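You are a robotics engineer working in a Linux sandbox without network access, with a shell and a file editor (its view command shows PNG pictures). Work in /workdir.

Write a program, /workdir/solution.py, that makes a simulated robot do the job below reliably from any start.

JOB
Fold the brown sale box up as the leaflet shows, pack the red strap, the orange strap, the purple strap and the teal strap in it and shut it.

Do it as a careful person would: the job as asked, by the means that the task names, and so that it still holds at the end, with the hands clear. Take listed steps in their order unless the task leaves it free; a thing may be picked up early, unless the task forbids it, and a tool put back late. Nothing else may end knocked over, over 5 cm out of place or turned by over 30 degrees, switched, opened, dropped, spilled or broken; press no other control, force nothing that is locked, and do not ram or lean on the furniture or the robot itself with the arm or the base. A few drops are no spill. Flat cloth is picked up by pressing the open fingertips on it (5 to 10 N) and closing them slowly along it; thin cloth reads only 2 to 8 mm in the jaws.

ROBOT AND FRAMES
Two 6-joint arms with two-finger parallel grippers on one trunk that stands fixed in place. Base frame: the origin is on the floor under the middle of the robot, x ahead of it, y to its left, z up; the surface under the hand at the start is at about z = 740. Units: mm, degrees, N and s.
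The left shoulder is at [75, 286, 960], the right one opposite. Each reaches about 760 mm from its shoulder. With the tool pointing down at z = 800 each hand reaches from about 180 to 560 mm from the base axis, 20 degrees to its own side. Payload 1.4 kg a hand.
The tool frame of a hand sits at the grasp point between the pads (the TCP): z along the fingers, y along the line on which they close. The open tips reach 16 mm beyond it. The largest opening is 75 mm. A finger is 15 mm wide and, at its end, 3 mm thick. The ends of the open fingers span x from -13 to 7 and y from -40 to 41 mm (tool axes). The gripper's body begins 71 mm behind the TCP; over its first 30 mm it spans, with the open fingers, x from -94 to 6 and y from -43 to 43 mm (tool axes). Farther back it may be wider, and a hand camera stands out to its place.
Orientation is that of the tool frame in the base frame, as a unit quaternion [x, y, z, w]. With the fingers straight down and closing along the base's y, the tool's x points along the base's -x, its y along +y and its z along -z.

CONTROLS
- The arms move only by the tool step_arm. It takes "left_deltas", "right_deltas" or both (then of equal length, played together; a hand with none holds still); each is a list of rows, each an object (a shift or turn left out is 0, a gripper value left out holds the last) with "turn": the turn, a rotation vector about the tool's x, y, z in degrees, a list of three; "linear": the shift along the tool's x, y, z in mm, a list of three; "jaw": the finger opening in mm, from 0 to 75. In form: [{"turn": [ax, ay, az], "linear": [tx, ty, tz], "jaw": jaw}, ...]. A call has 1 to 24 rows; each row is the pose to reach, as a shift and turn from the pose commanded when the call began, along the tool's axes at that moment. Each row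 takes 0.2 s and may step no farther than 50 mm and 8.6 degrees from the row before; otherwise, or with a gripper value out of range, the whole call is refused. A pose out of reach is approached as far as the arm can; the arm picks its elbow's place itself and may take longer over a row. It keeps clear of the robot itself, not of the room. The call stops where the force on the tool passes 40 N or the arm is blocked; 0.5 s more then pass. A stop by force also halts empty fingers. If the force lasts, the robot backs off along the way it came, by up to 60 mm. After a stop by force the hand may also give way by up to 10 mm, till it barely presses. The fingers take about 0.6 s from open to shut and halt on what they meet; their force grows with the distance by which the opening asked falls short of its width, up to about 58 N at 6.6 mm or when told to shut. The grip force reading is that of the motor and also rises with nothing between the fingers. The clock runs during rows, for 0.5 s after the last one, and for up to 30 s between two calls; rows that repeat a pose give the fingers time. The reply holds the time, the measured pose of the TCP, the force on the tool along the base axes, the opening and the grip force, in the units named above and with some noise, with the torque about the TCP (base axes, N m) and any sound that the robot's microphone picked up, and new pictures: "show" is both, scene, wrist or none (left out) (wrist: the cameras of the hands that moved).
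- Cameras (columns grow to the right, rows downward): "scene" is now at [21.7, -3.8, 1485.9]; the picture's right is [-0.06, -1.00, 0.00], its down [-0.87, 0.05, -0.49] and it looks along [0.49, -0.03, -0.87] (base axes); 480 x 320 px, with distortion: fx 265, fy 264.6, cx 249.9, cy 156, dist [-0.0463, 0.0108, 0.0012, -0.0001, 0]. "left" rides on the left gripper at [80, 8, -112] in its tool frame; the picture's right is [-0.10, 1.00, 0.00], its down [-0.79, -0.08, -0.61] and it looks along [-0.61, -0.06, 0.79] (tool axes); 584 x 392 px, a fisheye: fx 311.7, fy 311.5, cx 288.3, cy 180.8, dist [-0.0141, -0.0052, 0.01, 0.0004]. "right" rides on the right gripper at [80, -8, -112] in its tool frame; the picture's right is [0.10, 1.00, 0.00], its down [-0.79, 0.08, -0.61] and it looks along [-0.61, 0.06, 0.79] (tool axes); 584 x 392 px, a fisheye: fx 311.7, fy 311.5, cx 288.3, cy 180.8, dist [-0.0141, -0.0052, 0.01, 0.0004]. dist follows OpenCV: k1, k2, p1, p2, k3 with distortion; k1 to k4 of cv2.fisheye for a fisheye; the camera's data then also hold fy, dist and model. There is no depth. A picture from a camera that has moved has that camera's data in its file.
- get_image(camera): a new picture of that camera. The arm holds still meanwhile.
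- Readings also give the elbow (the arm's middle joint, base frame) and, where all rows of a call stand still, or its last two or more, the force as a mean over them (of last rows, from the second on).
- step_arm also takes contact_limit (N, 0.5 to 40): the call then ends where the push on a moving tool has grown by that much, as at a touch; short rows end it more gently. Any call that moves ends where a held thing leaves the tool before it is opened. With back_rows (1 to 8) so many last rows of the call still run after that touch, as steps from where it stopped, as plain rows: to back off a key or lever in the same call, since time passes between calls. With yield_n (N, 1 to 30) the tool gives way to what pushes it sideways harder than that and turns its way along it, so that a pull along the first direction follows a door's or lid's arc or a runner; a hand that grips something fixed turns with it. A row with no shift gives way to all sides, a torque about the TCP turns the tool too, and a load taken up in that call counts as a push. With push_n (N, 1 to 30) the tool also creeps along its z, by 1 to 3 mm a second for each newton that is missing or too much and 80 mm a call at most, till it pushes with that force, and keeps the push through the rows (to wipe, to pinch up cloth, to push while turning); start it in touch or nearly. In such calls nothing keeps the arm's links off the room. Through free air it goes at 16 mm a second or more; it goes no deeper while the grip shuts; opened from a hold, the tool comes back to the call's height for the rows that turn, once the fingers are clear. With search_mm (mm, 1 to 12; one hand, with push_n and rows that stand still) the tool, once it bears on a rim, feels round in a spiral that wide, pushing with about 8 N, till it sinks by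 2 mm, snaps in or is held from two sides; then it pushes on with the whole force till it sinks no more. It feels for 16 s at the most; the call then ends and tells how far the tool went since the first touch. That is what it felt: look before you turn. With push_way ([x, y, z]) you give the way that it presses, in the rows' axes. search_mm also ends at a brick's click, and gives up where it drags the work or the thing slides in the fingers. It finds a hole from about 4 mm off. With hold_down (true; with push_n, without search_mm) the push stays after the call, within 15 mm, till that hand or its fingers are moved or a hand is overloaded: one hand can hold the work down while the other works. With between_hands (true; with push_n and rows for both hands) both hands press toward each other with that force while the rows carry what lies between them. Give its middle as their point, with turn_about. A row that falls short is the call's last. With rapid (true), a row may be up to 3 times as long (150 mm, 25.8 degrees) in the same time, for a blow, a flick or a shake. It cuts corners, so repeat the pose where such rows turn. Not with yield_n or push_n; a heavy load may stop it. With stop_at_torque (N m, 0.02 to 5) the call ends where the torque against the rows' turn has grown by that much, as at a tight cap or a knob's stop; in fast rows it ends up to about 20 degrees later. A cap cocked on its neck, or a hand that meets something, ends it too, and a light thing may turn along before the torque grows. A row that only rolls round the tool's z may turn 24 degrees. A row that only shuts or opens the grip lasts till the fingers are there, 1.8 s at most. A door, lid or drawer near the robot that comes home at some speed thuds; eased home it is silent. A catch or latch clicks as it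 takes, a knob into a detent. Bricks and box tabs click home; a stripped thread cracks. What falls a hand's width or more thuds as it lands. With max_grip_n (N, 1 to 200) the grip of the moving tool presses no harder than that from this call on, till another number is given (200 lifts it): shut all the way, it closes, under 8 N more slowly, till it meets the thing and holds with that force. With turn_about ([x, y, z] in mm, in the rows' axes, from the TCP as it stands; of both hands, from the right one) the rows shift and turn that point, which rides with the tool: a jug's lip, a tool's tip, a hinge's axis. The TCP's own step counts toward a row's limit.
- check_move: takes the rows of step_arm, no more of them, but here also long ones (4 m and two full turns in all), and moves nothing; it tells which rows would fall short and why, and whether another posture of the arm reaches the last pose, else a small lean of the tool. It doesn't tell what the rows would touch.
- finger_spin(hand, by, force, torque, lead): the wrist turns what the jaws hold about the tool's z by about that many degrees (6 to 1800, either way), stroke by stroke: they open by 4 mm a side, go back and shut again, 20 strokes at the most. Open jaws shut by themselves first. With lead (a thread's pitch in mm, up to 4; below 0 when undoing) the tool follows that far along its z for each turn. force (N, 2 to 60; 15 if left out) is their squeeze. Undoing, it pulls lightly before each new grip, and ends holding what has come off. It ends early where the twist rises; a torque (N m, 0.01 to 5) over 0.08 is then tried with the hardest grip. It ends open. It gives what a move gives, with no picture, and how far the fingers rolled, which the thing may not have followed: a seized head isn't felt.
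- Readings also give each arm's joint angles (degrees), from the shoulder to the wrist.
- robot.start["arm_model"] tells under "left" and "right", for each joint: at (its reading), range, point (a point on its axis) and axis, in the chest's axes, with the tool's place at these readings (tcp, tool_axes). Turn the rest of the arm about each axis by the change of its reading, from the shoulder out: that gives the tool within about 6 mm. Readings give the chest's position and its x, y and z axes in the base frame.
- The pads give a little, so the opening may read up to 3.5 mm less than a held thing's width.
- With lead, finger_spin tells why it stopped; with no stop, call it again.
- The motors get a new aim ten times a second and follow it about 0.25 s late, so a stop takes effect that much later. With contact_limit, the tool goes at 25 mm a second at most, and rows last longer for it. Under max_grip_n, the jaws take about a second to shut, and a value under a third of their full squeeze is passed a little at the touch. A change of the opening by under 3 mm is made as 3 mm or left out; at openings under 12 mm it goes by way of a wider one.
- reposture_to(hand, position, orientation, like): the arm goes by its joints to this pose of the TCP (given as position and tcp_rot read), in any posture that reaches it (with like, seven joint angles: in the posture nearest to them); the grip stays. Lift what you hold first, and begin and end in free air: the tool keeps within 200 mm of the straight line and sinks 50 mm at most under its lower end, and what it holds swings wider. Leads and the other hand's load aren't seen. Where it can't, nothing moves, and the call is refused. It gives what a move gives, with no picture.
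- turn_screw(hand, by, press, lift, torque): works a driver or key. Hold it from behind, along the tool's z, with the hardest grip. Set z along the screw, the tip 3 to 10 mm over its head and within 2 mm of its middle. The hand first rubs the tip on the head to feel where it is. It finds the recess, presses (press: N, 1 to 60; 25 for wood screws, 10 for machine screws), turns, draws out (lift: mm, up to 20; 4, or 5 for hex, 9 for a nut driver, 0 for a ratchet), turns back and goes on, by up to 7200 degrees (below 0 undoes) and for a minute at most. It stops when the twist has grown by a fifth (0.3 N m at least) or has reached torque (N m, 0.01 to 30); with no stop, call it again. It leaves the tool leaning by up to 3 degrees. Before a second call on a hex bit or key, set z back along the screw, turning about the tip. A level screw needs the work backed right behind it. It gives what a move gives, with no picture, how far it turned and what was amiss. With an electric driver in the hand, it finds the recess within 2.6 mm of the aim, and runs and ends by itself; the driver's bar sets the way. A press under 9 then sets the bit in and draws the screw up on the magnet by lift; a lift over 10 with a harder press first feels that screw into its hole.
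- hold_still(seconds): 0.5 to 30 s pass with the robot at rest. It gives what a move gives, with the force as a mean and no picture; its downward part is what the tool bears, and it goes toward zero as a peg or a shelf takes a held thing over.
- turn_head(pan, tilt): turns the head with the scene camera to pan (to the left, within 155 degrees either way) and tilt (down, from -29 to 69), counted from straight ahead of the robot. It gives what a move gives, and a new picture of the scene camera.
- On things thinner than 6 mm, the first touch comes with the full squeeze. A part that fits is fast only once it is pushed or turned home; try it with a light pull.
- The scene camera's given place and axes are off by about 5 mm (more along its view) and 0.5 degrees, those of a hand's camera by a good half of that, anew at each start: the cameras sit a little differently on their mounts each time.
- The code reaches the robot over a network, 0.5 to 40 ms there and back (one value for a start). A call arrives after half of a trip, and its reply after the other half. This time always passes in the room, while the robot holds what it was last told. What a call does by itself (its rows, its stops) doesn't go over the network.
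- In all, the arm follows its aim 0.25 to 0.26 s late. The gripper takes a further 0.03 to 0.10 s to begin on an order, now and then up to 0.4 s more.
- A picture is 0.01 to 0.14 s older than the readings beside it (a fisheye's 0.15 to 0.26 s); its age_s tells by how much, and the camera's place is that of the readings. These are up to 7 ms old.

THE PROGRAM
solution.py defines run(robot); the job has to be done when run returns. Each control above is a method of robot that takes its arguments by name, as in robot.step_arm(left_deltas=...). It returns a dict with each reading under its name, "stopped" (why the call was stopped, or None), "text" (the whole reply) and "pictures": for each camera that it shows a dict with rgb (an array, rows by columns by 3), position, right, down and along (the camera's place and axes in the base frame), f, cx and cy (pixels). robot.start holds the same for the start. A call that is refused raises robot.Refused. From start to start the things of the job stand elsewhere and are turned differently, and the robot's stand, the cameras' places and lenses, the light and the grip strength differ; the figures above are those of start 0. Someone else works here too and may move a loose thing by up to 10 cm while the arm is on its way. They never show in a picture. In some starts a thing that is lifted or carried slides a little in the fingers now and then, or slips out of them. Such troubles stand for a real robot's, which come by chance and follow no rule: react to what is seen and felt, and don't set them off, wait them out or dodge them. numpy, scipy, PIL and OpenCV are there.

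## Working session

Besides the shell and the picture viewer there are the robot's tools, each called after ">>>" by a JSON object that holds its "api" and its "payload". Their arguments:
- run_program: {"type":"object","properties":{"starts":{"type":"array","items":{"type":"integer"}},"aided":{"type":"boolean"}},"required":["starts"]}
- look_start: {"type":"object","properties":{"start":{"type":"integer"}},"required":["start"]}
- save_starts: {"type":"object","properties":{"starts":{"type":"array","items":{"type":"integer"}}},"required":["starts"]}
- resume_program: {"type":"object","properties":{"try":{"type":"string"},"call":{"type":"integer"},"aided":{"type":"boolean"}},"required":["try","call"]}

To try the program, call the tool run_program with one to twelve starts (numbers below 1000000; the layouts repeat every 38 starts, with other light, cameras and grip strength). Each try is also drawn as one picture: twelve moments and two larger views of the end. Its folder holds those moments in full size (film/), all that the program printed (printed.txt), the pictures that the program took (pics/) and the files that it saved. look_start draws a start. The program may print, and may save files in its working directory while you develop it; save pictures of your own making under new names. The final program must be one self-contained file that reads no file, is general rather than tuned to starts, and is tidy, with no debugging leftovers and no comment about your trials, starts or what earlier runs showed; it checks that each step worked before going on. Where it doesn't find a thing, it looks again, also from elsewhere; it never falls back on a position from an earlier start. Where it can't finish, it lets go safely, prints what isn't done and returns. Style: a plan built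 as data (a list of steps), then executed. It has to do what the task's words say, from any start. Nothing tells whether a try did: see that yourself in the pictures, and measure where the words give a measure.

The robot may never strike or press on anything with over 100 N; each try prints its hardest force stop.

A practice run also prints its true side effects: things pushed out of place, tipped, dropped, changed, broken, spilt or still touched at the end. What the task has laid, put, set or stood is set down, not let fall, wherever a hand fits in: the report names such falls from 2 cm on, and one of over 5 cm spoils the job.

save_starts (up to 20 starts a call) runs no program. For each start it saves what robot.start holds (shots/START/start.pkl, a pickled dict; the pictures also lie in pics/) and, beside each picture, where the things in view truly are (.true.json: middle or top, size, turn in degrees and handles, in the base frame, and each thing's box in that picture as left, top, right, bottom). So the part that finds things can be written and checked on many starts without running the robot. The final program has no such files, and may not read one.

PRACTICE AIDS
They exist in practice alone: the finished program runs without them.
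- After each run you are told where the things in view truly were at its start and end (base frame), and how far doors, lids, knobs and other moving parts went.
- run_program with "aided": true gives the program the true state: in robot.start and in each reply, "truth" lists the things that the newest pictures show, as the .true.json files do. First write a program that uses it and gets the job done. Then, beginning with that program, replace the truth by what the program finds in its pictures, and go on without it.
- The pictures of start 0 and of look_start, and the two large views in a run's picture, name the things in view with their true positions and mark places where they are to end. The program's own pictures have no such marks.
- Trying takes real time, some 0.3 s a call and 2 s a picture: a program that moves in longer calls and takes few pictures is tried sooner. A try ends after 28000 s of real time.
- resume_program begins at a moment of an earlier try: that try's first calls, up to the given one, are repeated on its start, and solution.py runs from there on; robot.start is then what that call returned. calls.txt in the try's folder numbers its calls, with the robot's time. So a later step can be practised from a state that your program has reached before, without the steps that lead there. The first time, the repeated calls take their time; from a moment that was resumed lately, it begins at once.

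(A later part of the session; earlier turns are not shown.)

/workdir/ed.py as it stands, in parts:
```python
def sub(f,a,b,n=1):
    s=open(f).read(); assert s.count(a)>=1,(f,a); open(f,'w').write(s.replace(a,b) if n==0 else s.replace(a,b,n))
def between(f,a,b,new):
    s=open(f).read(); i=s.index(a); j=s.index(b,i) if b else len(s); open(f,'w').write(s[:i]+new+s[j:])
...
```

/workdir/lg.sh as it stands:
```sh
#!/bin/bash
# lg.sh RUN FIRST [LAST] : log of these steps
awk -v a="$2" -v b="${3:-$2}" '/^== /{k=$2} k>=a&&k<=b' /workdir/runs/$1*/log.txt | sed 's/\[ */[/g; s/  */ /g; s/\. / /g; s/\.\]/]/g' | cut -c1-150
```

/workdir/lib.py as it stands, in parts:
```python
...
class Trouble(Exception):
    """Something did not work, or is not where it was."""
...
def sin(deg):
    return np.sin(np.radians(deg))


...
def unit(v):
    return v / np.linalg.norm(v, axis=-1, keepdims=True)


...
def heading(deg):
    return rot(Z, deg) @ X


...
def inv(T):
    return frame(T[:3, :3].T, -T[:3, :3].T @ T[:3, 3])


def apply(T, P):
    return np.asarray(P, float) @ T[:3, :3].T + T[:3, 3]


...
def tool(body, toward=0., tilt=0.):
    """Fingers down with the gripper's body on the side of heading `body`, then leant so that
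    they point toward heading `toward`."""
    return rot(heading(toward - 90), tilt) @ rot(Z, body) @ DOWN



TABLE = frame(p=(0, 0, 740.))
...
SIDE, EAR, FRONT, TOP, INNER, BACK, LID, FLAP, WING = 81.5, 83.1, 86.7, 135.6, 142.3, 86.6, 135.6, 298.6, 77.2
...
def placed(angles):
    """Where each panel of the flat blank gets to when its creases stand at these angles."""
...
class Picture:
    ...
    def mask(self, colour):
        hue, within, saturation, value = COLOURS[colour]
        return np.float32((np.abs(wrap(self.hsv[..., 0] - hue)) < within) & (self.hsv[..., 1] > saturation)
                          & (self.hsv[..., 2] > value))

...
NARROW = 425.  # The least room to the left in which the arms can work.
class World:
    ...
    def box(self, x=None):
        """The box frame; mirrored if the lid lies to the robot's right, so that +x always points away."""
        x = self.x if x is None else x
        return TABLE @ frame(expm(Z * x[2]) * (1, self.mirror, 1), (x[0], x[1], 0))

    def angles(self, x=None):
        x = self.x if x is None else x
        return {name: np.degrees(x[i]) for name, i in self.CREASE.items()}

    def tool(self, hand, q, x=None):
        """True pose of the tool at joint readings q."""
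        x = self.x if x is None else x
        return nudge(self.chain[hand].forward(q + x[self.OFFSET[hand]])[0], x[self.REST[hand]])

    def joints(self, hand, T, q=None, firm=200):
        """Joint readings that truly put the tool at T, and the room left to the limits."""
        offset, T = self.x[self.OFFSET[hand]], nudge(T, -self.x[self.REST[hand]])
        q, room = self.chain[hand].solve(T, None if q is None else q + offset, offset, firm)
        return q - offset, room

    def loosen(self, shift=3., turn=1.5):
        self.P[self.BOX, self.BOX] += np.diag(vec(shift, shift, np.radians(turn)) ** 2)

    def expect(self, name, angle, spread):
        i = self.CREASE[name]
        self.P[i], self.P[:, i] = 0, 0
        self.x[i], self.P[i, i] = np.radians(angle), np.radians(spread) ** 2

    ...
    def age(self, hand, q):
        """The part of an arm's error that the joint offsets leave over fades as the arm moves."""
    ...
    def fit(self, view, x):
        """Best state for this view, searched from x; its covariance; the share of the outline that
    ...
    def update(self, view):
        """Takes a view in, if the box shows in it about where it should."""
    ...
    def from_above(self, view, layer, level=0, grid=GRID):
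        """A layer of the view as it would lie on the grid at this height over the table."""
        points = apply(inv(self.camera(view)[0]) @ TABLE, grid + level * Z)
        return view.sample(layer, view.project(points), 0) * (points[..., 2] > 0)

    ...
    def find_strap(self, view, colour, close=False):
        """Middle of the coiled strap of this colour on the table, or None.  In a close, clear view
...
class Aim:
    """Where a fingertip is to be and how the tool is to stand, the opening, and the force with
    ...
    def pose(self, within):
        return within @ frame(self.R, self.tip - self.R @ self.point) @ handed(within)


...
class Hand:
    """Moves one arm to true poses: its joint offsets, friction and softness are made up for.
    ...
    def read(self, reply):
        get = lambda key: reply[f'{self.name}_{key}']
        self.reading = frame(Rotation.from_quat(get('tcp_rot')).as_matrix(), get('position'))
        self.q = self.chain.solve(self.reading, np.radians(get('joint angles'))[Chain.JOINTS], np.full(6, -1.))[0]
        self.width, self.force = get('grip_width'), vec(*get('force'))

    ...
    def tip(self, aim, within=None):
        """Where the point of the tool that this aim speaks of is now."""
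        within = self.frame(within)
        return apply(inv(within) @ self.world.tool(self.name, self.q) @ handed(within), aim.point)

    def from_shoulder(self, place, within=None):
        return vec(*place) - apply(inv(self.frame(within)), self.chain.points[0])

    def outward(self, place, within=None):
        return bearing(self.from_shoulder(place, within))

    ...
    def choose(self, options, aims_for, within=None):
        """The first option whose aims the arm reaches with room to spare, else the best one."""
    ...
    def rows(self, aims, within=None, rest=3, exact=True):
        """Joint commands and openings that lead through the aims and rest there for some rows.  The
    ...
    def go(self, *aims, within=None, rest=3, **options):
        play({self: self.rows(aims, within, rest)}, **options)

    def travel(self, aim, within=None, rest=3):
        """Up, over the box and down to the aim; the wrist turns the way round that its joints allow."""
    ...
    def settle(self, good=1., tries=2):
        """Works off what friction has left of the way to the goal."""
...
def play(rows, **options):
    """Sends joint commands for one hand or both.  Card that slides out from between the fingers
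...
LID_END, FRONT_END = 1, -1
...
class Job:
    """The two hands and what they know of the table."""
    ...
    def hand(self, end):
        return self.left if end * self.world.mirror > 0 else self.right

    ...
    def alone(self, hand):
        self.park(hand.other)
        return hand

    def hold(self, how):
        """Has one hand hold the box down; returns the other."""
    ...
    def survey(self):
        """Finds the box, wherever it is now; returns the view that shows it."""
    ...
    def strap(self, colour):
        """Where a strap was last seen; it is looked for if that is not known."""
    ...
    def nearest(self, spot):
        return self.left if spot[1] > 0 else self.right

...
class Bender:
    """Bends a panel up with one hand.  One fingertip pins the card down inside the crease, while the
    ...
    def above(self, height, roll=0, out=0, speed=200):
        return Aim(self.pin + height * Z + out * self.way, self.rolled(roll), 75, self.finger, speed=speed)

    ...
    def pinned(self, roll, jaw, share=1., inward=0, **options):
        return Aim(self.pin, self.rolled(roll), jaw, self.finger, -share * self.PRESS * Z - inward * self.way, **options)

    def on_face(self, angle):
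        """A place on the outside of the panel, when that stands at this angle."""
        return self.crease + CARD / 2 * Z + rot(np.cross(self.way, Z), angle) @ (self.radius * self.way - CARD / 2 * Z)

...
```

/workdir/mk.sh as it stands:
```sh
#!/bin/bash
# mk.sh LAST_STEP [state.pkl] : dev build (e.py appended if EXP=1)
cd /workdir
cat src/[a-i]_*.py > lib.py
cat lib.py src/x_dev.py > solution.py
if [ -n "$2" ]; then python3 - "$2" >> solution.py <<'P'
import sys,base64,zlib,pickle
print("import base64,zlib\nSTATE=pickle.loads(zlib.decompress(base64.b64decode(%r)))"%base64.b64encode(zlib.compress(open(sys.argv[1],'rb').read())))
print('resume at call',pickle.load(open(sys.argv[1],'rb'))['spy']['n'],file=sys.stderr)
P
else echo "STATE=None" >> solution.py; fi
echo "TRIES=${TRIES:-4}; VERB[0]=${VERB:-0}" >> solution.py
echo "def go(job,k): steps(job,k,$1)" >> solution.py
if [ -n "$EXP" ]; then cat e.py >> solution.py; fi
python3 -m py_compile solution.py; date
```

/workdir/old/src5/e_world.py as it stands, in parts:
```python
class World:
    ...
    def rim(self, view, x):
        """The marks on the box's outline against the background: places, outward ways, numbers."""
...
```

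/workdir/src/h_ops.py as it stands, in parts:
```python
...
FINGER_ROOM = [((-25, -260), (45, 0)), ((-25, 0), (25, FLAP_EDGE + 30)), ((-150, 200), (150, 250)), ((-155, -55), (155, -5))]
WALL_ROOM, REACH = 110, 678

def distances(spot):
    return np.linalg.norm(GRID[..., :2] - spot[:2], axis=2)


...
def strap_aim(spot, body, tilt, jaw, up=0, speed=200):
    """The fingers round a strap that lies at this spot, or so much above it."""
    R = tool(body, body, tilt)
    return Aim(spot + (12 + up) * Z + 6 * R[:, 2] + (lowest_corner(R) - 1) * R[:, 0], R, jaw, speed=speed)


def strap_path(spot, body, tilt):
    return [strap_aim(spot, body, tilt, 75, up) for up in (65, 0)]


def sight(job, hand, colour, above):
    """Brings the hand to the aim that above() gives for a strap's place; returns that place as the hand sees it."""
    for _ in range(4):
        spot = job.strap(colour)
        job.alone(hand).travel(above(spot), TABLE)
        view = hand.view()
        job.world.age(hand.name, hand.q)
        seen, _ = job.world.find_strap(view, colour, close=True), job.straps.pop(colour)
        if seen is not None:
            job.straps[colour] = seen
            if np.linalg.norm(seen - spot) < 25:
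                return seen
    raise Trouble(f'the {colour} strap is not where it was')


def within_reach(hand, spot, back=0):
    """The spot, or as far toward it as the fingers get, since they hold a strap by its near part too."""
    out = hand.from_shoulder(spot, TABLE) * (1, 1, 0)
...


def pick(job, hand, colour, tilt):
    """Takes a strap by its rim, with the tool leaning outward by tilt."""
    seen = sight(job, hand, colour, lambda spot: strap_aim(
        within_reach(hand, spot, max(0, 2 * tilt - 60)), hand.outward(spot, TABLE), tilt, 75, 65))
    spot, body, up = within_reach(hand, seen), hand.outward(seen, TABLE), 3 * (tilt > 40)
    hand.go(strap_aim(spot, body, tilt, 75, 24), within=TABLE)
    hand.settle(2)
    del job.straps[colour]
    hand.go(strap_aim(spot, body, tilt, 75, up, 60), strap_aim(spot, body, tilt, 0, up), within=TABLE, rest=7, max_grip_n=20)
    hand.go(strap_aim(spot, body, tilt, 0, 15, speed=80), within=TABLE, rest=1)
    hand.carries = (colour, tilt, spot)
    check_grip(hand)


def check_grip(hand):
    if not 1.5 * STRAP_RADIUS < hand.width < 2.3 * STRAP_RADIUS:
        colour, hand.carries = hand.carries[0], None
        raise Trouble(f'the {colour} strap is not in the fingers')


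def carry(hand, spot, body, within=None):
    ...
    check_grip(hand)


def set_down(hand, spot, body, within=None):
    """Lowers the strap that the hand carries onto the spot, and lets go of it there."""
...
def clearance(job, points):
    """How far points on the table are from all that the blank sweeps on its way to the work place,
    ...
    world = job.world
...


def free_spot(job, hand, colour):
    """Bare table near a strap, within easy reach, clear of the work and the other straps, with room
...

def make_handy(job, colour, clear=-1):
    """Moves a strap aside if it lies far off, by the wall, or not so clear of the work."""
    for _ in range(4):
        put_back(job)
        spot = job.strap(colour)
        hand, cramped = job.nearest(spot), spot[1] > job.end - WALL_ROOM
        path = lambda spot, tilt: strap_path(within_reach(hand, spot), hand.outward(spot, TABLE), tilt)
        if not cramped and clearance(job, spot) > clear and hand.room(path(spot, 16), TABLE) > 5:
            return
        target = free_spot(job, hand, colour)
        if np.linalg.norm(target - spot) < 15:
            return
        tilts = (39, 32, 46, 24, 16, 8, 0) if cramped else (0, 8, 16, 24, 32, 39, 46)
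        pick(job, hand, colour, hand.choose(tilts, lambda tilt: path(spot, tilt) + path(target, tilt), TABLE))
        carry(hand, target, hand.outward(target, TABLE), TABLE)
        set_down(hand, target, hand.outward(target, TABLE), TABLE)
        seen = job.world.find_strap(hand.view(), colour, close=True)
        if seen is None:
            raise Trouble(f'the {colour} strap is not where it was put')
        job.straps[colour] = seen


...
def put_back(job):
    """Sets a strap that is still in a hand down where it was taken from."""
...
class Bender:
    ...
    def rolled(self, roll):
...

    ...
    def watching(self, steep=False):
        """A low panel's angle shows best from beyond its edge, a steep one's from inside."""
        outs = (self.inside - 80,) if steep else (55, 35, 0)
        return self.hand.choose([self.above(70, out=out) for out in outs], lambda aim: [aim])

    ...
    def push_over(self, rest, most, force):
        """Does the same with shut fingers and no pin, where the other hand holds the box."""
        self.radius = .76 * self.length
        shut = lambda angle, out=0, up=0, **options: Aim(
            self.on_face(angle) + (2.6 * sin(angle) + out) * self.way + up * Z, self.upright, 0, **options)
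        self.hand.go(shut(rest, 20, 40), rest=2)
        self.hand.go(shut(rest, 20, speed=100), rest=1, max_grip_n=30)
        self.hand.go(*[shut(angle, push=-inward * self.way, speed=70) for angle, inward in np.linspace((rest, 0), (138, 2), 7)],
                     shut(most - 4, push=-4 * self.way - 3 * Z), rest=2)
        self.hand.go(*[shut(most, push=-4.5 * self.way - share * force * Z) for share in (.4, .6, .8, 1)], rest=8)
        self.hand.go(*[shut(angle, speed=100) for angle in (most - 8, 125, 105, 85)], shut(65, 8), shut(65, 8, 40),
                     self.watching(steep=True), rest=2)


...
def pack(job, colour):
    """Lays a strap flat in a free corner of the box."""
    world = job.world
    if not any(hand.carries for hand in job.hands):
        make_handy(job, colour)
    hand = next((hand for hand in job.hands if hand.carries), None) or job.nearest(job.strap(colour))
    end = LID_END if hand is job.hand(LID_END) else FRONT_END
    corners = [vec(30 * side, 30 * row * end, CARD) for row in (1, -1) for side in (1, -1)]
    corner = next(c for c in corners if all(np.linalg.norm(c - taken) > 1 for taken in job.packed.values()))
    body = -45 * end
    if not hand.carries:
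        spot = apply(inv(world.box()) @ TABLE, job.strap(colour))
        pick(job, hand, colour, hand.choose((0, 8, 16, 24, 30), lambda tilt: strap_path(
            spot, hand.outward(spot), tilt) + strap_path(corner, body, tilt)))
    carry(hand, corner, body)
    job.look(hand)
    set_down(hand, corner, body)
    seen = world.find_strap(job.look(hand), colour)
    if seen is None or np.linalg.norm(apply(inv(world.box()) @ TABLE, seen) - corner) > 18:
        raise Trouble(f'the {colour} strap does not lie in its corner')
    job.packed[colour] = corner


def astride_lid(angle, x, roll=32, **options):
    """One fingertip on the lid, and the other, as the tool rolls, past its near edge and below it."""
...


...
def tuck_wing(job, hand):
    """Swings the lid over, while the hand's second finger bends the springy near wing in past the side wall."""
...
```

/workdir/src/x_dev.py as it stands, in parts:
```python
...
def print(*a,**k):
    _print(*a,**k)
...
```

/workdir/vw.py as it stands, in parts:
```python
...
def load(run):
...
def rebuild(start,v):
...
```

```bash
cd /workdir && sed -n '/^def tuck_wing/,$p' src_bak10/h_ops.py; grep -n "by the rim" src_bak10/g_job.py; for s in 17 35; do echo "#### $s"; ./lg.sh 112_start$s 21 22; done; ls runs | tail -40 | tr '\n' ' '
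```

```text
def tuck_wing(job, hand):
    """Swings the lid over, while the hand's second finger bends the springy near wing in past the side wall."""
    hand.go(*[behind_lid(angle) for angle in get_under_lid(job, hand)], behind_lid(90, -20, 130, body=-40),
            behind_lid(95, -40, 125, body=-90), astride_lid(105, -52, 10), astride_lid(115, -52))
    job.world.expect('back', 65, 25)
    job.world.expect('lid', 40, 30)
    for x in (-22, -18, -14):
        pushing = lambda angle, **options: astride_lid(angle, x, push=4 * X, **options)
        hand.go(astride_lid(115, -38, push=2 * X, speed=50), pushing(115, speed=50))
        if all(lid_lags(hand, angle, pushing(angle)) < 10 for angle in (128, 137, 145, 152)):
            hand.go(astride_lid(152, -32), astride_lid(152, -32, -5), astride_lid(152, 26, -5), rest=0)
            return
        hand.go(pushing(128), pushing(115), astride_lid(115, -52))
    raise Trouble('the wing does not go in')


def shut(job):
    """Brings the lid down.  The flap slides in along the fingers that hold the rim; the near wing, which
    presses against its side wall, keeps the lid shut."""
    world, hand = job.world, job.hold('by the rim')
    on_lid = lambda angle, **options: astride_lid(angle, 26, 0, **options)
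    if job.angle('lid') < 52:
        tuck_wing(job, hand)
    else:
        hand.travel(on_lid(job.angle('lid') + 80))
    for name, angle, spread in (('back', 90, 8), ('lid', 70, 20), ('wing-', 88, 2)):
        world.expect(name, angle, spread)
    hand.go(on_lid(152), on_lid(162), on_lid(168))
    if lid_lags(hand, 173, on_lid(173)) > 19:
        raise Trouble('the flap does not go in')
    rim = HOLDS['by the rim'][2]
    hand.other.go(Aim((0, -86, 54), rim, 75, speed=30), Aim((0, -93, 56), rim, 75, speed=15),
                  Aim((0, -130, 75), rim, 75), rest=0)
    hand.go(on_lid(177), on_lid(181), on_lid(181, push=-8 * Z), rest=20)
    hand.go(on_lid(181), on_lid(181, out=10, speed=30), on_lid(181, out=40), rest=0)
    world.expect('lid', 88, 8)
    job.survey()
    if job.angle('back') < 84 or job.angle('back') + job.angle('lid') < 175:
        raise Trouble('the lid has sprung open')
11:         'by the rim': (FRONT_END, (0, -85, 52), tool(90, 90, 48), 75, 18)}
#### 17
== 21 shut the lid | call 458 t960 
 v68 l 0.78 box [410.4 81.4 -0.2] err [-3.6 -0.6 -0.2] | off: T 90(84) I 90(96)
 464 l d[-0.3 -3.1 -2.8] F[1 1 20] w75 g0 
 468 r d[2.2 5.6 -2.9] F[1 2 2] w62 g0 L 24
 469 r d[-0.5 2.7 -4.8] F[-6 4 -0] w63 g2 W- 83 L 27
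 470 r d[1.1 9.3 -7.6] F[-3 3 1] w62 g1 W- 88 L 39
 471 r d[1.1 12.3 -11 ] F[-4 5 1] w62 g2 L 48
 472 r d[1.6 15.1 -11 ] F[-5 6 2] w63 g2 W- 90 L 56
 473 r d[1.3 16.2 -10.3] F[-5 6 0] w63 g2 L 63
 474 r d[-1.7 0.4 -0.7] F[-7 5 -1] w62 g0 W- 87 L 61
 475 r d[-0.7 1.4 10.5] F[-4 6 4] w62 g0 L 71 FL 96
Trouble in "shut the lid": the flap does not go in
 v69 s 0.99/0.99 box [413.1 78.5 -0.2] err [-2.9 -2.5 -1.2] B 94(37) L 71(74) | off: T 90(84) I 90(95)
 v70 l 0.89 box [411.8 74.1 -0.8] err [-4.2 -6.9 -1.8] | off: T 90(84) I 90(95) B 94(37)
 486 l d[-2.7 -0.2 -1.7] F[1 0 1] w75 g0 L 69
 489 l d[-1.9 -2.7 -3.3] F[1 1 19] w75 g0 T 85
 491 r d[0.5 -0.9 10.6] F[-4 5 3] w63 g0 T 89 I 90 L 71 FL 106
 492 r d[0.3 0.5 19.2] F[-3 6 8] w63 g0 T 90 I 89
Trouble in "shut the lid": the flap does not go in
 v71 s 0.85/0.99 box [414.4 80.2 -0.1] err [-2.6 -1.8 -2.1] B 83(37) L 67(65) 
 v72 l 0.68 box [413.6 80.4 0.7] err [-3.4 -1.6 -1.3] | off: B 82(37)
 504 l d[-1.6 -2 -3.2] F[1 0 20] w75 g0 
 506 r d[-0.9 -1.1 12.3] F[-5 5 5] w63 g0 L 72 FL 99
 507 r d[-0.9 -1.1 21.5] F[-4 6 8] w63 g0 FL 100
Trouble in "shut the lid": the flap does not go in
 v73 s 0.89/1.00 box [415.4 80.8 0.1] err [-3.6 -1.2 -1.9] B 83(37) L 69(66) 
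 v74 l 0.73 box [414.9 80.8 1.2] err [-4.1 -1.2 -0.8] | off: B 83(37)
 519 l d[-3 -2.2 -3.2] F[1 0 20] w75 g0 
 521 r d[0.1 -2.5 4.8] F[-2 3 2] w62 g0 L 76 FL 102
 522 r d[-0.2 -2.8 5 ] F[-3 2 2] w63 g0 L 81
 523 l d[-0.8 -0.2 -0.5] F[-2 1 -2] w75 g0 FL 94
 525 r d[-6.7 2.8 -7.4] F[-1 -0 8] w63 g0 L 92 FL 91
 v75 s 0.99/0.99 box [414.7 80.5 1.2] err [-4.3 -1.5 -0.8] B 89(37) L 90(92) 
== 22 | call 529 t1126
#### 35
== 21 shut the lid | call 490 t1023 
 v72 r 0.93 box [401.9 -119.7 1.8] err [-0.1 4.3 0.8] 
 496 r d[-2.3 -2.1 -3.1] F[-3 0 22] w75 g0 
 500 l d[0.5 5 -4.4] F[1 2 2] w62 g1 W- 50 L 24
 501 l d[-2.5 5.3 -7.2] F[-7 5 -0] w62 g2 W- 82 L 27
 502 l d[-0.6 11.5 -9.7] F[-4 6 -1] w62 g1 W- 87 L 38
 503 l d[-0.7 15 -11.5] F[-5 5 -0] w62 g1 L 48
 504 l d[-0.3 18.1 -13.1] F[-5 6 0] w62 g1 L 56
 505 l d[-0.4 19.2 -12.5] F[-5 6 1] w62 g2 W- 89 L 64
 506 l d[0.8 1 -2 ] F[-6 6 -1] w62 g0 W- 87 L 62
 507 l d[2.2 2.6 11.5] F[-4 7 3] w62 g0 L 71 FL 96
Trouble in "shut the lid": the flap does not go in
 v73 s 1.00/1.00 box [403.6 -119 1.6] err [-0.4 6 1.6] B 93(38) L 73(75) 
 v74 r 0.94 box [402.7 -117.1 1.9] err [-1.3 7.9 1.9] | off: B 92(38)
 519 r d[-26.9 -29.9 -46.1] F[1 -0 -0] w75 g0 box+0+5+0° 
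Trouble in "shut the lid": the hand does not bear on the box by the rim
 v75 s 0.99 box [403.9 -113.2 2.7] err [-0.1 5.8 1.7] | off: B 92(38)
 v76 r 0.76 box [402.5 -110.6 3.1] err [-1.5 8.4 2.1] | off: B 92(38)
 527 r d[-2.7 -0.9 -0.5] F[-0 -0 1] w75 g0 box+0+3+0° FL 91
 530 r d[-2.3 -7.8 -8 ] F[-4 -2 18] w75 g0 box+0+3+0° FL 90
 532 l d[0.6 3.9 7.4] F[-3 5 4] w62 g0 box+0+3+0° L 73
 534 r d[-1.3 -1.3 1.9] F[-3 3 -1] w75 g0 box+3+0+0° L 75 FL 92
 536 l d[2.3 -10.4 25.8] F[0 1 16] w62 g0 box+7-12+0° 
 537 l d[-6.7 -0.5 -6.9] F[-0 1 -4] w62 g0 box+6-12+0° B 90 FL 90
 v77 s 0.91/1.00 box [409.8 -125.2 2.9] err [-0.2 5.8 1.9] B 92(90) L 75(75) 
Trouble in "shut the lid": the lid has sprung open
 v78 s 1.00 box [410 -125.3 3 ] err [-0 5.7 2 ] 
 v79 r 0.96 box [410.2 -125.4 2.5] err [0.2 5.6 1.5] 
 546 r d[0.3 -1.3 -1.9] F[1 0 2] w75 g0 box+0+3+0° FL 91
 549 r d[-28.6 -28.1 -48.3] F[1 -2 1] w75 g0 box+0+3+0° B 89 FL 90
Trouble in "shut the lid": the hand does not bear on the box by the rim
FAILED 21 shut the lid
098_start1 099_start1 100_start1 101_start1 102_start1 103_start1 104_start1 105_start1 106_start0 106_start10 106_start23 106_start9 107_start10 108_start10 108_start23 108_start24 108_start9 109_start9 110_start9 111_start9 112_start10 112_start17 112_start20 112_start23 112_start24 112_start35 113_start20 113_start21 113_start23 113_start24 113_start31 113_start35 114_start21 115_start24 116_start17 116_start20 116_start21 116_start23 116_start24 116_start35 
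```

```bash
cd /workdir && cat fr.py; ls runs/116_start21 runs/116_start21/film; tail -5 runs/116_start21/calls.txt | cut -c1-200
```

```text
import sys,glob,cv2,numpy as np
# fr.py RUN:FRAME ... : film frames side by side
ims=[cv2.imread(sorted(glob.glob('runs/%s*/film/*'%a.split(':')[0]))[int(a.split(':')[1])]) for a in sys.argv[1:]]
ims+=[ims[0]*0]*(len(ims)%2)
cv2.imwrite('tmp.png',np.vstack([np.hstack(ims[i:i+2]) for i in range(0,len(ims),2)]))
runs/116_start21:
calls.txt
film
film.png
log.txt
pics
printed.txt
s00.pkl
s01.pkl
s02.pkl
s03.pkl
s04.pkl
s05.pkl
s06.pkl
s07.pkl
s08.pkl
s09.pkl
s10.pkl
s11.pkl
s12.pkl
s13.pkl
s14.pkl
s15.pkl
s16.pkl
s17.pkl
s18.pkl
s19.pkl
s20.pkl
s21.pkl
s22.pkl
solution.py
views.pkl

runs/116_start21/film:
00_0s.png
01_44s.png
02_61s.png
03_120s.png
04_197s.png
05_274s.png
06_429s.png
07_561s.png
08_697s.png
09_847s.png
10_992s.png
11_1046s.png
496 1034.9 s step_arm
497 1036.7 s step_arm
498 1041.8 s step_arm
499 1045.8 s step_arm
500 1045.8 s get_image
```

```bash
cd /workdir && cat src/a_math.py | sed -n '/^def tool/,/^$/p'; cat src/b_kin.py; cat > st.py <<'E'
import pickle,os,numpy as np
os.system('cat /workdir/src/[a-i]_*.py > /workdir/lib.py')
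from lib import *
np.set_printoptions(precision=1,suppress=True,linewidth=200)
def state(path):
    S=pickle.load(open(path,'rb'))
    class R: start=S['start']; Refused=KeyError
    rd=Hand.read; Hand.read=lambda h,r:h.__dict__.update(S[h.name]); job=Job(R); Hand.read=rd
    job.world.__dict__.update(S['w']); job.__dict__.update(S['job'])
    for h in job.hands: h.__dict__.update(S[h.name])
    return job
E
cat > t12.py <<'E'
from st import *
job=state('runs/116_start24/s03.pkl'); w=job.world; h=job.right; print(job.edge,job.work,w.x[:3],np.degrees(w.x[9:15]),np.degrees(h.chain.limits).T)
for x in (400,420,437):
    w.x[0]=x; b=Bender(h,'side+',-30,90,44,True)
    for nm,a in (('watch0',b.above(70)),('w55',b.above(70,out=55)),('w55r',b.above(70,-10,out=55)),('steep',b.above(70,out=-26)),('pin',b.pinned(0,75)),('pin44',b.pinned(44,45)),('shut',Aim(b.on_face(85)+22*b.way+40*Z,b.upright,0))):
        q,room=w.joints('right',a.pose(w.box())); print(x,nm,round(room,1),np.degrees(q))
E
python3 t12.py
```

```text
def tool(body, toward=0., tilt=0.):
    """Fingers down with the gripper's body on the side of heading `body`, then leant so that
    they point toward heading `toward`."""
    return rot(heading(toward - 90), tilt) @ rot(Z, body) @ DOWN


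class Chain:
    """Kinematics of one arm; angles in radians."""
    JOINTS = [0, 1, 3, 4, 5, 6]
    STRAIGHT = np.radians(14)

    def __init__(self, start, hand):
        model = start['arm_model'][hand]
        chest = frame(np.array(start['chest axes'], float).T, start['chest position'])
        pick = lambda key: np.array(model[key], float)[self.JOINTS]
        self.at, self.limits = np.radians(pick('at')), np.radians(pick('range'))
        self.limits[2, 0] = self.STRAIGHT
        self.points, self.axes = apply(chest, pick('point')), unit(pick('axis') @ chest[:3, :3].T)
        self.home = chest @ frame(expm(logm(np.array(model['tool_axes'], float).T)), model['tcp'])

    def forward(self, q):
        """Tool pose, its Jacobian, and a point on each joint's axis."""
        R, t, points, axes = np.eye(3), np.zeros(3), [], []
        for turn, point, axis in zip(expm(self.axes * (q - self.at)[:, None]), self.points, self.axes):
            points.append(R @ point + t)
            axes.append(R @ axis)
            t = t + R @ (point - turn @ point)
            R = R @ turn
        T, points, axes = frame(R, t) @ self.home, np.array(points), np.array(axes)
        return T, np.r_[np.cross(axes, T[:3, 3] - points).T, axes.T], points

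    def solve(self, T, q=None, offset=np.zeros(6), firm=200):
        """Joint angles for T, and the degrees left to the nearest limit (below 0: out of reach).  Out of
        reach, the tool leans the more to get to its place, the less firm its turn is."""
        q = np.radians([0, 20, 80, 50, 90, 0.]) if q is None else q.copy()
        weight, elbow = vec(1, 1, 1, firm, firm, firm), np.eye(6)[2]
        least_squares = lambda J, e: np.linalg.solve(J.T @ J + 25 * np.eye(6), J.T @ e)
        for _ in range(30):
            now, J, _ = self.forward(q)
            e, J = gap(T, now) * weight, J * weight[:, None]
            step, left = least_squares(J, e), elbow * (self.STRAIGHT + offset - q)
            if step[2] < left[2]:
                step = left + least_squares(J * (1 - elbow), e - J @ left)
            if np.linalg.norm(J @ step) < .05:
                break
            q += step * min(1, .45 / np.abs(step).max())
        room = np.degrees(np.minimum(q - offset - self.limits[:, 0], self.limits[:, 1] - q + offset).min())
        return q, room - np.linalg.norm(e)
358.0 [443. -90.   0.] [436.2 -81.7  -0. ] [-2.4  0.6 -0.3  1.8  1.3 -0.7] [[-148.  -88.   14.  -88.    2. -118.]
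 [ 173.  118.  175.   88.  178.  118.]]
400 watch0 20.2 [ 30.4  57.8  52.3  67.8  89.  -60.3]
400 w55 -12.0 [ 27.6  77.2  14.4  83.7  89.1 -63.5]
400 w55r -36.9 [ 26.4  78.3  14.   86.8  85.1 -65.4]
400 steep 26.1 [ 31.9  50.9  65.1  61.9  89.  -58.7]
400 pin 31.8 [ 30.4  62.7  59.   56.2  89.  -60.3]
400 pin44 54.5 [ 41.5  40.  120.5 -19.  115.5 -58.3]
400 shut 22.6 [ 30.   61.3  51.2  65.4  89.  -60.7]
420 watch0 13.3 [ 29.4  65.2  38.   74.7  89.  -61.3]
420 w55 -22.8 [ 26.8  77.   15.   80.8  89.2 -64.8]
420 w55r -48.6 [ 25.6  78.3  14.   84.2  85.3 -66.5]
420 steep 21.7 [ 30.8  56.1  55.5  66.3  89.  -59.9]
420 pin 26.0 [ 29.4  68.6  47.3  62.   89.  -61.3]
420 pin44 58.1 [ 39.6  41.9 116.3 -17.5 114.4 -59.9]
420 shut 15.1 [ 29.   69.1  35.9  72.9  89.  -61.7]
437 watch0 -2.3 [ 28.5  77.2  14.1  86.1  89.  -62.2]
437 w55 -33.5 [ 26.1  77.7  14.   78.9  89.2 -65.8]
437 w55r -58.6 [ 25.   78.5  14.   81.9  85.5 -67.3]
437 steep 16.7 [ 29.9  61.6  45.1  71.3  89.  -60.8]
437 pin 18.1 [ 28.5  76.2  32.1  69.6  89.  -62.1]
437 pin44 56.8 [ 38.2  43.7 112.5 -16.1 113.5 -61.2]
437 shut -3.5 [ 28.2  79.9  14.1  83.   89.  -62.6]
```

```bash
cd /workdir && ls runs/116_start35/pics | tail -12 | tr '\n' ' '; sed -n 474,486p runs/116_start35/calls.txt | cut -c1-250; ./lg.sh 112_start35 20; python3 fr.py 116_start35:0 116_start35:11
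```

```text
544_scene.json 544_scene.png 545_scene.json 545_scene.png 547_left.json 547_left.png 550_right.json 550_right.png 554_scene.json 554_scene.png 556_right.json 556_right.png 474 974.1 s get_image
475 975.3 s step_arm
476 976.4 s step_arm
477 980.4 s step_arm
478 980.4 s get_image
479 984.4 s step_arm
480 984.5 s get_image
481 986.1 s step_arm
482 987.2 s step_arm
483 988.3 s step_arm
484 990.2 s step_arm
485 991.0 s reposture_to
486 991.7 s reposture_to
== 20 pack the teal strap | call 468 t986 
 strap teal r [517.5 -505.3] ([503.0, -508.0, 750.0], 0)
Trouble in "pack the teal strap": the right hand does not reach that far
 v69 s 0.96 box [401.9 -119.3 2.7] err [-0.1 4.7 1.7] 
 strap teal r [517.6 -505.7] ([503.0, -508.0, 750.0], 0)
 v70 r 0.97 box [401.6 -118.4 2.2] err [-0.4 5.6 1.2] 
 v71 r 0.96 box [402.3 -119.4 2 ] err [0.3 4.6 1 ] 
 strap teal r [372 -150.7] ([367.0, -159.0, 753.0], 0)
```

View /workdir/tmp.png

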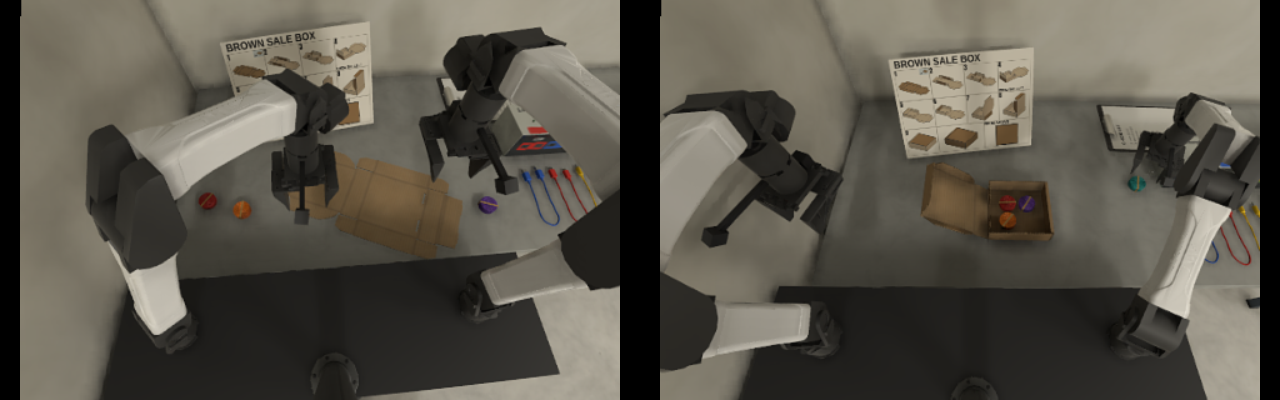

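```bash
cd /workdir && cat > t13.py <<'E'
from st import *
import glob
ims=[]
for r in sorted(glob.glob('runs/11[36]_*')):
    job=state(r+'/s01.pkl'); out=[]
    im=cv2.cvtColor(np.uint8(np.clip(job.bare*2.5,0,255)),cv2.COLOR_GRAY2BGR)
    for c,p in job.straps.items():
        h=job.nearest(p); b=p+50*heading(h.outward(p,TABLE)); i=np.unravel_index(distances(b).argmin(),job.bare.shape)
        out.append('%s(%d,%d):%d'%(c[0],p[0],p[1],job.bare[i])); cv2.circle(im,(int((p[1]+620)/3),int((p[0]-100)/3)),8,(0,0,255),1)
    print(r[5:],job.edge,job.end,*out)
    if '116' in r: ims.append(im[::-1,::-1])
cv2.imwrite('tmp.png',np.vstack([np.hstack(ims[:3]),np.hstack(ims[3:6])]))
E
python3 t13.py
```

```text
113_start20 310.0 517.0 r(451,362):51 o(764,249):6 p(395,-309):142 t(652,-190):69
113_start21 304.0 523.0 r(466,420):6 o(521,268):168 p(676,-308):58 t(483,-356):71
113_start23 295.0 580.0 r(340,376):54 o(446,501):6 p(513,-170):129 t(618,-279):79
113_start24 355.0 499.0 r(748,418):82 o(583,438):61 p(466,-218):182 t(612,-392):91
113_start31 304.0 433.0 r(377,276):144 o(691,265):33 p(446,-395):19 t(645,-354):112
113_start35 196.0 427.0 r(397,328):92 o(361,226):110 p(316,-448):6 t(488,-478):6
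116_start17 298.0 574.0 r(415,419):6 o(474,520):6 p(379,-114):120 t(505,-290):140
116_start20 310.0 517.0 r(451,362):51 o(764,249):6 p(395,-309):142 t(651,-190):69
116_start21 304.0 523.0 r(466,420):6 o(521,268):168 p(676,-308):58 t(484,-356):71
116_start23 295.0 580.0 r(340,376):54 o(447,501):4 p(513,-170):129 t(619,-279):79
116_start24 358.0 502.0 r(748,418):134 o(583,437):62 p(467,-219):181 t(615,-393):91
116_start35 196.0 427.0 r(396,328):90 o(360,226):110 p(315,-451):6 t(486,-473):6
```

View /workdir/tmp.png

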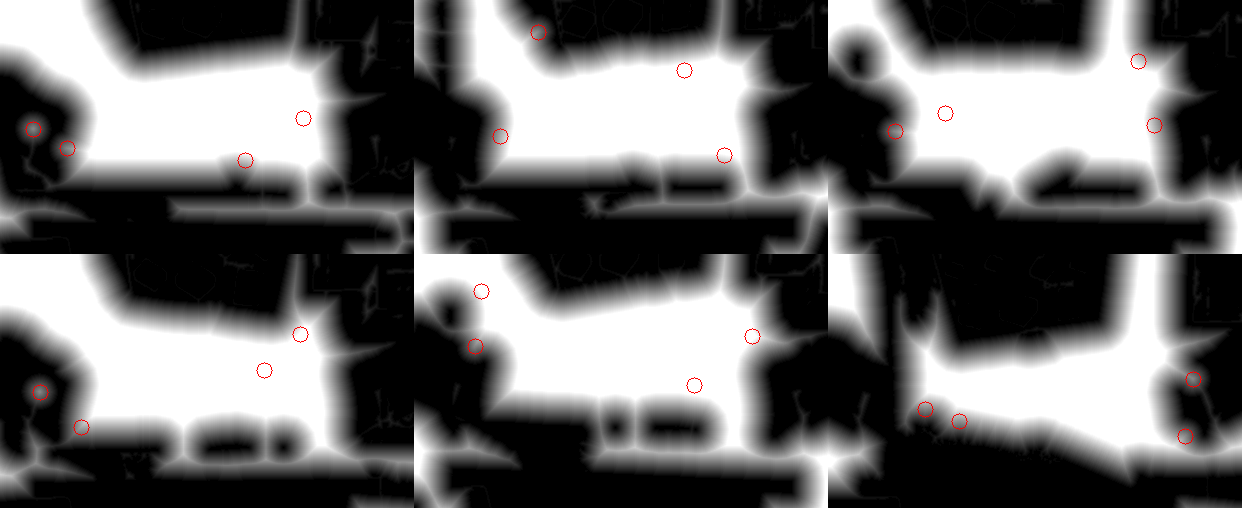

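```bash
cd /workdir && cat > e1.py <<'E'
from ed import *
sub(H,"WALL_ROOM, REACH = 110, 678","WALL_ROOM, REACH = 110, 695")
between(H,"def pick(job, hand, colour, tilt):","def check_grip",'''def pick(job, hand, colour, tilts, onward, within=None):
    """Takes a strap by its rim.  The tool leans outward by the first of the tilts that lets it go on to onward(tilt)."""
    def tilt_for(spot):
        spare = lambda tilt: hand.room(onward(tilt), within) > -3
        return hand.choose([tilt for tilt in tilts if spare(tilt)] or tilts, lambda tilt: strap_path(
            within_reach(hand, spot), hand.outward(spot, TABLE), tilt), TABLE)

    def above(spot):
        tilt = tilt_for(spot)
        return strap_aim(within_reach(hand, spot, max(0, 2 * tilt - 60)), hand.outward(spot, TABLE), tilt, 75, 65)

    seen = sight(job, hand, colour, above)
    spot, body, tilt = within_reach(hand, seen), hand.outward(seen, TABLE), tilt_for(seen)
    up = max(0, (tilt - 40) / 2)
    hand.go(strap_aim(spot, body, tilt, 75, 24), within=TABLE)
    hand.settle(2)
    del job.straps[colour]
    hand.go(strap_aim(spot, body, tilt, 75, up, 60), strap_aim(spot, body, tilt, 0, up), within=TABLE, rest=7, max_grip_n=20)
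    hand.go(strap_aim(spot, body, tilt, 0, 15, speed=80), within=TABLE, rest=1)
    hand.carries = (colour, tilt, spot)
    check_grip(hand)


''')
E
python3 - <<'E'
import re
s=open('/workdir/ed.py').read(); print(s)
E
```

```text
def sub(f,a,b,n=1):
    s=open(f).read(); assert s.count(a)>=1,(f,a); open(f,'w').write(s.replace(a,b) if n==0 else s.replace(a,b,n))
def between(f,a,b,new):
    s=open(f).read(); i=s.index(a); j=s.index(b,i) if b else len(s); open(f,'w').write(s[:i]+new+s[j:])
W='src/e_world.py'; H='src/h_ops.py'; G='src/g_job.py'; F='src/f_hand.py'; PL='src/i_plan.py'; D='src/d_view.py'
```

```bash
cd /workdir && cat > e1.py <<'E'
from ed import *
sub(H,"WALL_ROOM, REACH = 110, 678","WALL_ROOM, REACH = 110, 695")
between(H,"def sight(job","def check_grip",'''def reach_for(hand, spot, tilts):
    """The place, heading and tilt at which the fingers take a strap.  They hold a far one by its near part."""
    out, body = hand.from_shoulder(spot, TABLE) * (1, 1, 0), hand.outward(spot, TABLE)
    spot = spot - unit(out) * max(0, np.linalg.norm(out) - REACH)
    return spot, body, hand.choose(tilts, lambda tilt: strap_path(spot, body, tilt), TABLE)


def sight(job, hand, colour, tilts):
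    """Brings the hand over a strap, or short of it if the tool leans much; returns its place as the hand sees it."""
    for _ in range(4):
        spot = job.strap(colour)
        place, body, tilt = reach_for(hand, spot, tilts)
        job.alone(hand).travel(strap_aim(place - max(0, 2 * tilt - 60) * heading(body), body, tilt, 75, 65), TABLE)
        view = hand.view()
        job.world.age(hand.name, hand.q)
        seen, _ = job.world.find_strap(view, colour, close=True), job.straps.pop(colour)
        if seen is not None:
            job.straps[colour] = seen
            if np.linalg.norm(seen - spot) < 25:
                return seen
    raise Trouble(f'the {colour} strap is not where it was')


def pick(job, hand, colour, tilts, *goal, within=None):
    """Takes a strap by its rim, with the tool leaning outward by the first of the tilts that also suits the goal."""
    tilts = [tilt for tilt in tilts if hand.room(strap_path(*goal, tilt), within) > 0] or tilts
    spot, body, tilt = reach_for(hand, sight(job, hand, colour, tilts), tilts)
    up = max(0, (tilt - 40) / 2)
    hand.go(strap_aim(spot, body, tilt, 75, 24), within=TABLE)
    hand.settle(2)
    del job.straps[colour]
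    hand.go(strap_aim(spot, body, tilt, 75, up, 60), strap_aim(spot, body, tilt, 0, up), within=TABLE, rest=7, max_grip_n=20)
    hand.go(strap_aim(spot, body, tilt, 0, 15, speed=80), within=TABLE, rest=1)
    hand.carries = (colour, tilt, spot)
    check_grip(hand)


''')
between(H,"def make_handy(","        set_down(hand, target",'''def make_handy(job, colour, clear=-1):
    """Moves a strap aside if it lies far off, by the wall or by what stands on the right, or not so clear of the work."""
    for _ in range(4):
        put_back(job)
        spot = job.strap(colour)
        hand, cramped = job.nearest(spot), not -NARROW < spot[1] < job.end - WALL_ROOM
        if not cramped and clearance(job, spot) > clear and hand.room(strap_path(spot, hand.outward(spot, TABLE), 16), TABLE) > 5:
            return
        target = free_spot(job, hand, colour)
        if np.linalg.norm(target - spot) < 15:
            return
        tilts = (39, 32, 46, 50, 24, 16, 8, 0) if cramped else (0, 8, 16, 24, 32, 39, 46, 50)
        pick(job, hand, colour, tilts, target, hand.outward(target, TABLE), within=TABLE)
        carry(hand, target, hand.outward(target, TABLE), TABLE)
''')
between(H,"        spot = apply(inv(world.box()) @ TABLE, job.strap(colour))\n        pick(","    carry(hand, corner, body)",'''        pick(job, hand, colour, (0, 8, 16, 24, 30), corner, body)
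''')
# reach at the far side
sub(H,"outs = (self.inside - 80,) if steep else (55, 35, 0)","outs = (self.inside - 80,) if steep else (55, 35, 0, -20)")
between(H,"        shut = lambda angle, out=0, up=0, **options: Aim(","        self.hand.go(shut(rest, 20, 40), rest=2)",'''        face = lambda angle, out, up: self.on_face(angle) + (2.6 * sin(angle) + out) * self.way + up * Z
        R = self.hand.choose([self.rolled(roll) for roll in (0, 5, 10)], lambda R: [Aim(face(rest, 20, 40), R, 0)])
        shut = lambda angle, out=0, up=0, **options: Aim(face(angle, out, up), R, 0, **options)
''')
between(H,"def shut(job):",None,'''def on_lid(lid, **options):
    return astride_lid(90 + lid, 26, 0, **options)


def at_front(y, z, speed=100):
    return Aim((0, y, z), tool(0, 90, 45), 0, speed=speed)


def on_flap(lid, flap):
    """Shut fingertips on the outside of the flap."""
    return at_front(*apply(placed(dict(back=90, lid=lid, flap=flap))['flap'], (0, FLAP + 24, -2))[1:])


def tuck_flap(hand, guide, lid):
    """The guide bends the flap inward and goes down with it, till its edge is inside the front wall."""
    guide.go(at_front(-135, 62), at_front(-135, on_flap(lid, 35).tip[2] + 15))
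    hand.go(on_lid(lid, speed=50), rest=1)
    guide.go(*[on_flap(lid, flap) for flap in (35, 55, 75, 90, 100, 108)], rest=2)
    lids = np.arange(lid, 82, 1.5)
    play({hand: hand.rows([on_lid(lid, push=-3 * Z) for lid in lids]), guide: guide.rows([on_flap(lid, 108) for lid in lids])})
    guide.go(at_front(-90, 66, 50), at_front(-140, 90), rest=0)


def flap_is_out(job):
    """Whether the last view fits a flap that lies over the front wall better than one that is in."""
    def share(lid, flap):
        for name, angle in dict(back=90, lid=lid, flap=flap).items():
            job.world.expect(name, angle, 1.5)
        job.world.loosen()
        return job.world.fit(job.seen, job.world.x)[2]

    out = share(91, 90) < share(86, 45)
    share(*((86, 45) if out else (91, 90)))
    return out


def shut(job):
    """Brings the lid down with its wings and its flap inside.  The near wing, which presses against
    its side wall, keeps it shut."""
    world, hand, guide = job.world, job.hand(LID_END), job.hand(FRONT_END)
    lid = job.angle('back') + job.angle('lid') - 90
    if lid < 52:
        tuck_wing(job, job.hold('by the rim'))
        lid = 65
    else:
        job.alone(guide).travel(at_front(-135, 62))
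        if lid > 80 and flap_is_out(job):
            guide.go(at_front(-135, 10), *[at_front(y, z, 50) for y, z in ((-95, 10), (-95, 56), (-84, 72), (-82, 85), (-135, 85))])
            lid = 66
        hand.travel(on_lid(lid - 15))
    for name, angle, spread in (('back', 90, 8), ('lid', 70, 20), ('wing-', 88, 2)):
        world.expect(name, angle, spread)
    if lid < 80:
        tuck_flap(hand, guide, lid)
    hand.go(on_lid(82), on_lid(91), on_lid(91, push=-8 * Z), rest=20)
    hand.go(on_lid(91), on_lid(91, out=10, speed=30), on_lid(91, out=40), rest=0)
    world.expect('lid', 88, 8)
    job.survey()
    if job.angle('back') + job.angle('lid') < 172:
        raise Trouble('the lid has sprung open')
    if flap_is_out(job):
        raise Trouble('the flap lies outside the front wall')
''')
E
python3 e1.py && cat > t14.py <<'E'
from vw import *
np.set_printoptions(precision=2,suppress=True)
for run,k in (('116_start17',64),('116_start21',70),('116_start21',71),('116_start21',72),('116_start21',73),('116_start23',70),('112_start17',75),('112_start17',69),('112_start35',77)):
    start,V=load('runs/'+run); v=V[k]; w,P=rebuild(start,v); w.update(P); out=[]
    for lid,flap in ((91,90),(86,45),(75,90),(82,90)):
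        for n,a in dict(back=90,lid=lid,flap=flap).items(): w.expect(n,a,1.5)
        w.loosen(); x,_,sh=w.fit(P,w.x); out.append(sh)
    print(run,k,P.hand,{n:v['ang'][n] for n in ('lid','flap')},np.array(out))
E
python3 t14.py
```

```text
116_start17 64 None {'lid': 86.0, 'flap': 47.3} [0.77 0.99 0.82 0.82]
116_start21 70 None {'lid': 85.9, 'flap': 52.5} [0.92 0.97 0.84 0.82]
116_start21 71 None {'lid': 85.9, 'flap': 52.5} [0.93 0.97 0.83 0.83]
116_start21 72 right {'lid': 85.9, 'flap': 52.5} [0.94 0.93 0.94 0.94]
116_start21 73 None {'lid': 86.9, 'flap': 41.7} [0.81 1.   0.85 0.85]
116_start23 70 None {'lid': 91.9, 'flap': 89.6} [1.   0.99 1.   1.  ]
112_start17 75 None {'lid': 91.9, 'flap': 91.4} [0.99 0.98 0.99 0.99]
112_start17 69 None {'lid': 74.0, 'flap': 91.8} [0.93 0.89 1.   0.99]
112_start35 77 None {'lid': 74.9, 'flap': 89.5} [0.92 0.88 1.   0.99]
```

```bash
cd /workdir && cat > t14.py <<'E'
from vw import *
np.set_printoptions(precision=0,suppress=True,linewidth=200)
import glob
cases=[('116_start17',64),('116_start21',70),('116_start21',71),('116_start21',72),('116_start21',73),('116_start23',70),('112_start17',75),('112_start17',69),('112_start35',77),('112_start10',-1),('106_start0',-1)]
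for run,k in cases:
    start,V=load('runs/'+run); v=V[k]; w,P=rebuild(start,v); w.update(P)
    grid=apply(inv(TABLE)@w.box(),np.stack(np.meshgrid(np.arange(-90,91,6),np.arange(-125,-60),[0],indexing='ij'),-1)[:,:,0])
    card=w.from_above(P,np.float32(P.mask('card')),45,grid)
    print(run,k,P.hand,v['ang']['lid'],v['ang']['flap'],card.sum(1).round().astype(int))
E
python3 t14.py
```

```text
116_start17 64 None 86.0 47.3 [24 27 28 31 40 46 46 46 47 47 47 48 44 42 45 46 46 46 46 47 45 44 45 45 42 41 36 31 28 24  7]
116_start21 70 None 85.9 52.5 [17 18 19 15 25 33 33 34 34 34 32 33 33 34 34 33 32 32 33 33 34 34 35 35 32 29 26 24 23 17  7]
116_start21 71 None 85.9 52.5 [16 16 17 14 24 32 32 33 33 33 31 31 32 32 33 33 31 31 31 32 32 33 33 30 31 28 24 22 21 15  8]
116_start21 72 right 85.9 52.5 [ 0  0  0  0 65 65 65 65 65 65 65 65 65 65 65 65 65 65 53 49 46 42 39 35 31 28 24 19 14  8  1]
116_start21 73 None 86.9 41.7 [26 28 23 30 38 48 49 46 47 47 48 48 48 47 45 46 48 48 48 49 47 46 47 48 47 42 37 33 32 25  3]
116_start23 70 None 91.9 89.6 [23 26 27 27 27 27 27 28 28 28 28 28 28 28 28 29 29 29 27 26 26 26 26 26 26 26 26 26 26 12  0]
112_start17 75 None 91.9 91.4 [21 25 29 30 30 30 31 31 30 29 29 30 30 31 31 32 29 29 30 30 31 30 28 28 29 29 26 26 25 15  0]
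112_start17 69 None 74.0 91.8 [22 26 27 27 28 28 29 30 30 31 29 28 29 30 30 29 29 29 29 29 29 29 30 29 26 29 30 31 28 28 25]
112_start35 77 None 74.9 89.5 [20 25 24 14 25 26 27 28 29 26 28 29 30 28 25 25 21 22 25 22 22 22 26 22 23 27 29 26 27 28 26]
112_start10 -1 None 92.0 97.8 [23 27 29 29 30 28 29 29 29 30 30 30 30 28 29 29 29 27 30 30 31 29 28 29 29 29 28 30 28 24  0]
106_start0 -1 None 92.1 96.7 [20 24 27 26 27 28 27 28 26 27 27 26 27 27 26 22 24 23 24 26 27 28 27 27 28 25 27 28 25 11  0]
```

```bash
cd /workdir && cat > e1.py <<'E'
from ed import *
between(H,"def flap_is_out(job):","def shut(job):",'''def flap_is_out(world, view):
    """Whether card shows farther out before the middle of the front wall than at its ends."""
    strips = np.meshgrid((-78, -72, 72, 78, -30, -10, 10, 30), np.arange(-125, -60), [0], indexing='ij')
    strips = apply(inv(TABLE) @ world.box(), np.stack(strips, -1)[:, :, 0])
    ends, middle = world.from_above(view, view.mask('card'), 45, strips).sum(1).reshape(2, -1).mean(1)
    return middle - ends > 7


''')
sub(H,"if lid > 80 and flap_is_out(job):","if world.angles()['flap'] < 60:")
between(H,"    world.expect('lid', 88, 8)\n    job.survey()",None,'''    world.expect('lid', 88, 8)
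    world.expect('flap', 90, 2)
    view = job.survey()
    if job.angle('back') + job.angle('lid') > 168 and flap_is_out(world, view):
        for name, angle in dict(back=90, lid=86, flap=45).items():
            world.expect(name, angle, 2)
        raise Trouble('the flap lies outside the front wall')
    if job.angle('back') + job.angle('lid') < 175:
        raise Trouble('the lid has sprung open')
''')
E
python3 e1.py && grep -n "def mask" -A8 src/d_view.py && ./mk.sh 21 runs/116_start21/s21.pkl
```

```text
29:    def mask(self, colour):
30-        hue, within, saturation, value = COLOURS[colour]
31-        return np.float32((np.abs(wrap(self.hsv[..., 0] - hue)) < within) & (self.hsv[..., 1] > saturation)
32-                          & (self.hsv[..., 2] > value))
33-
34-    def project(self, P):
35-        """Pixels of points given in the camera's own axes."""
36-        c, k = self.data, self.data['dist']
37-        x, y, z = np.moveaxis(P, -1, 0)
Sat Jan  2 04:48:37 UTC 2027resume at call 461
```

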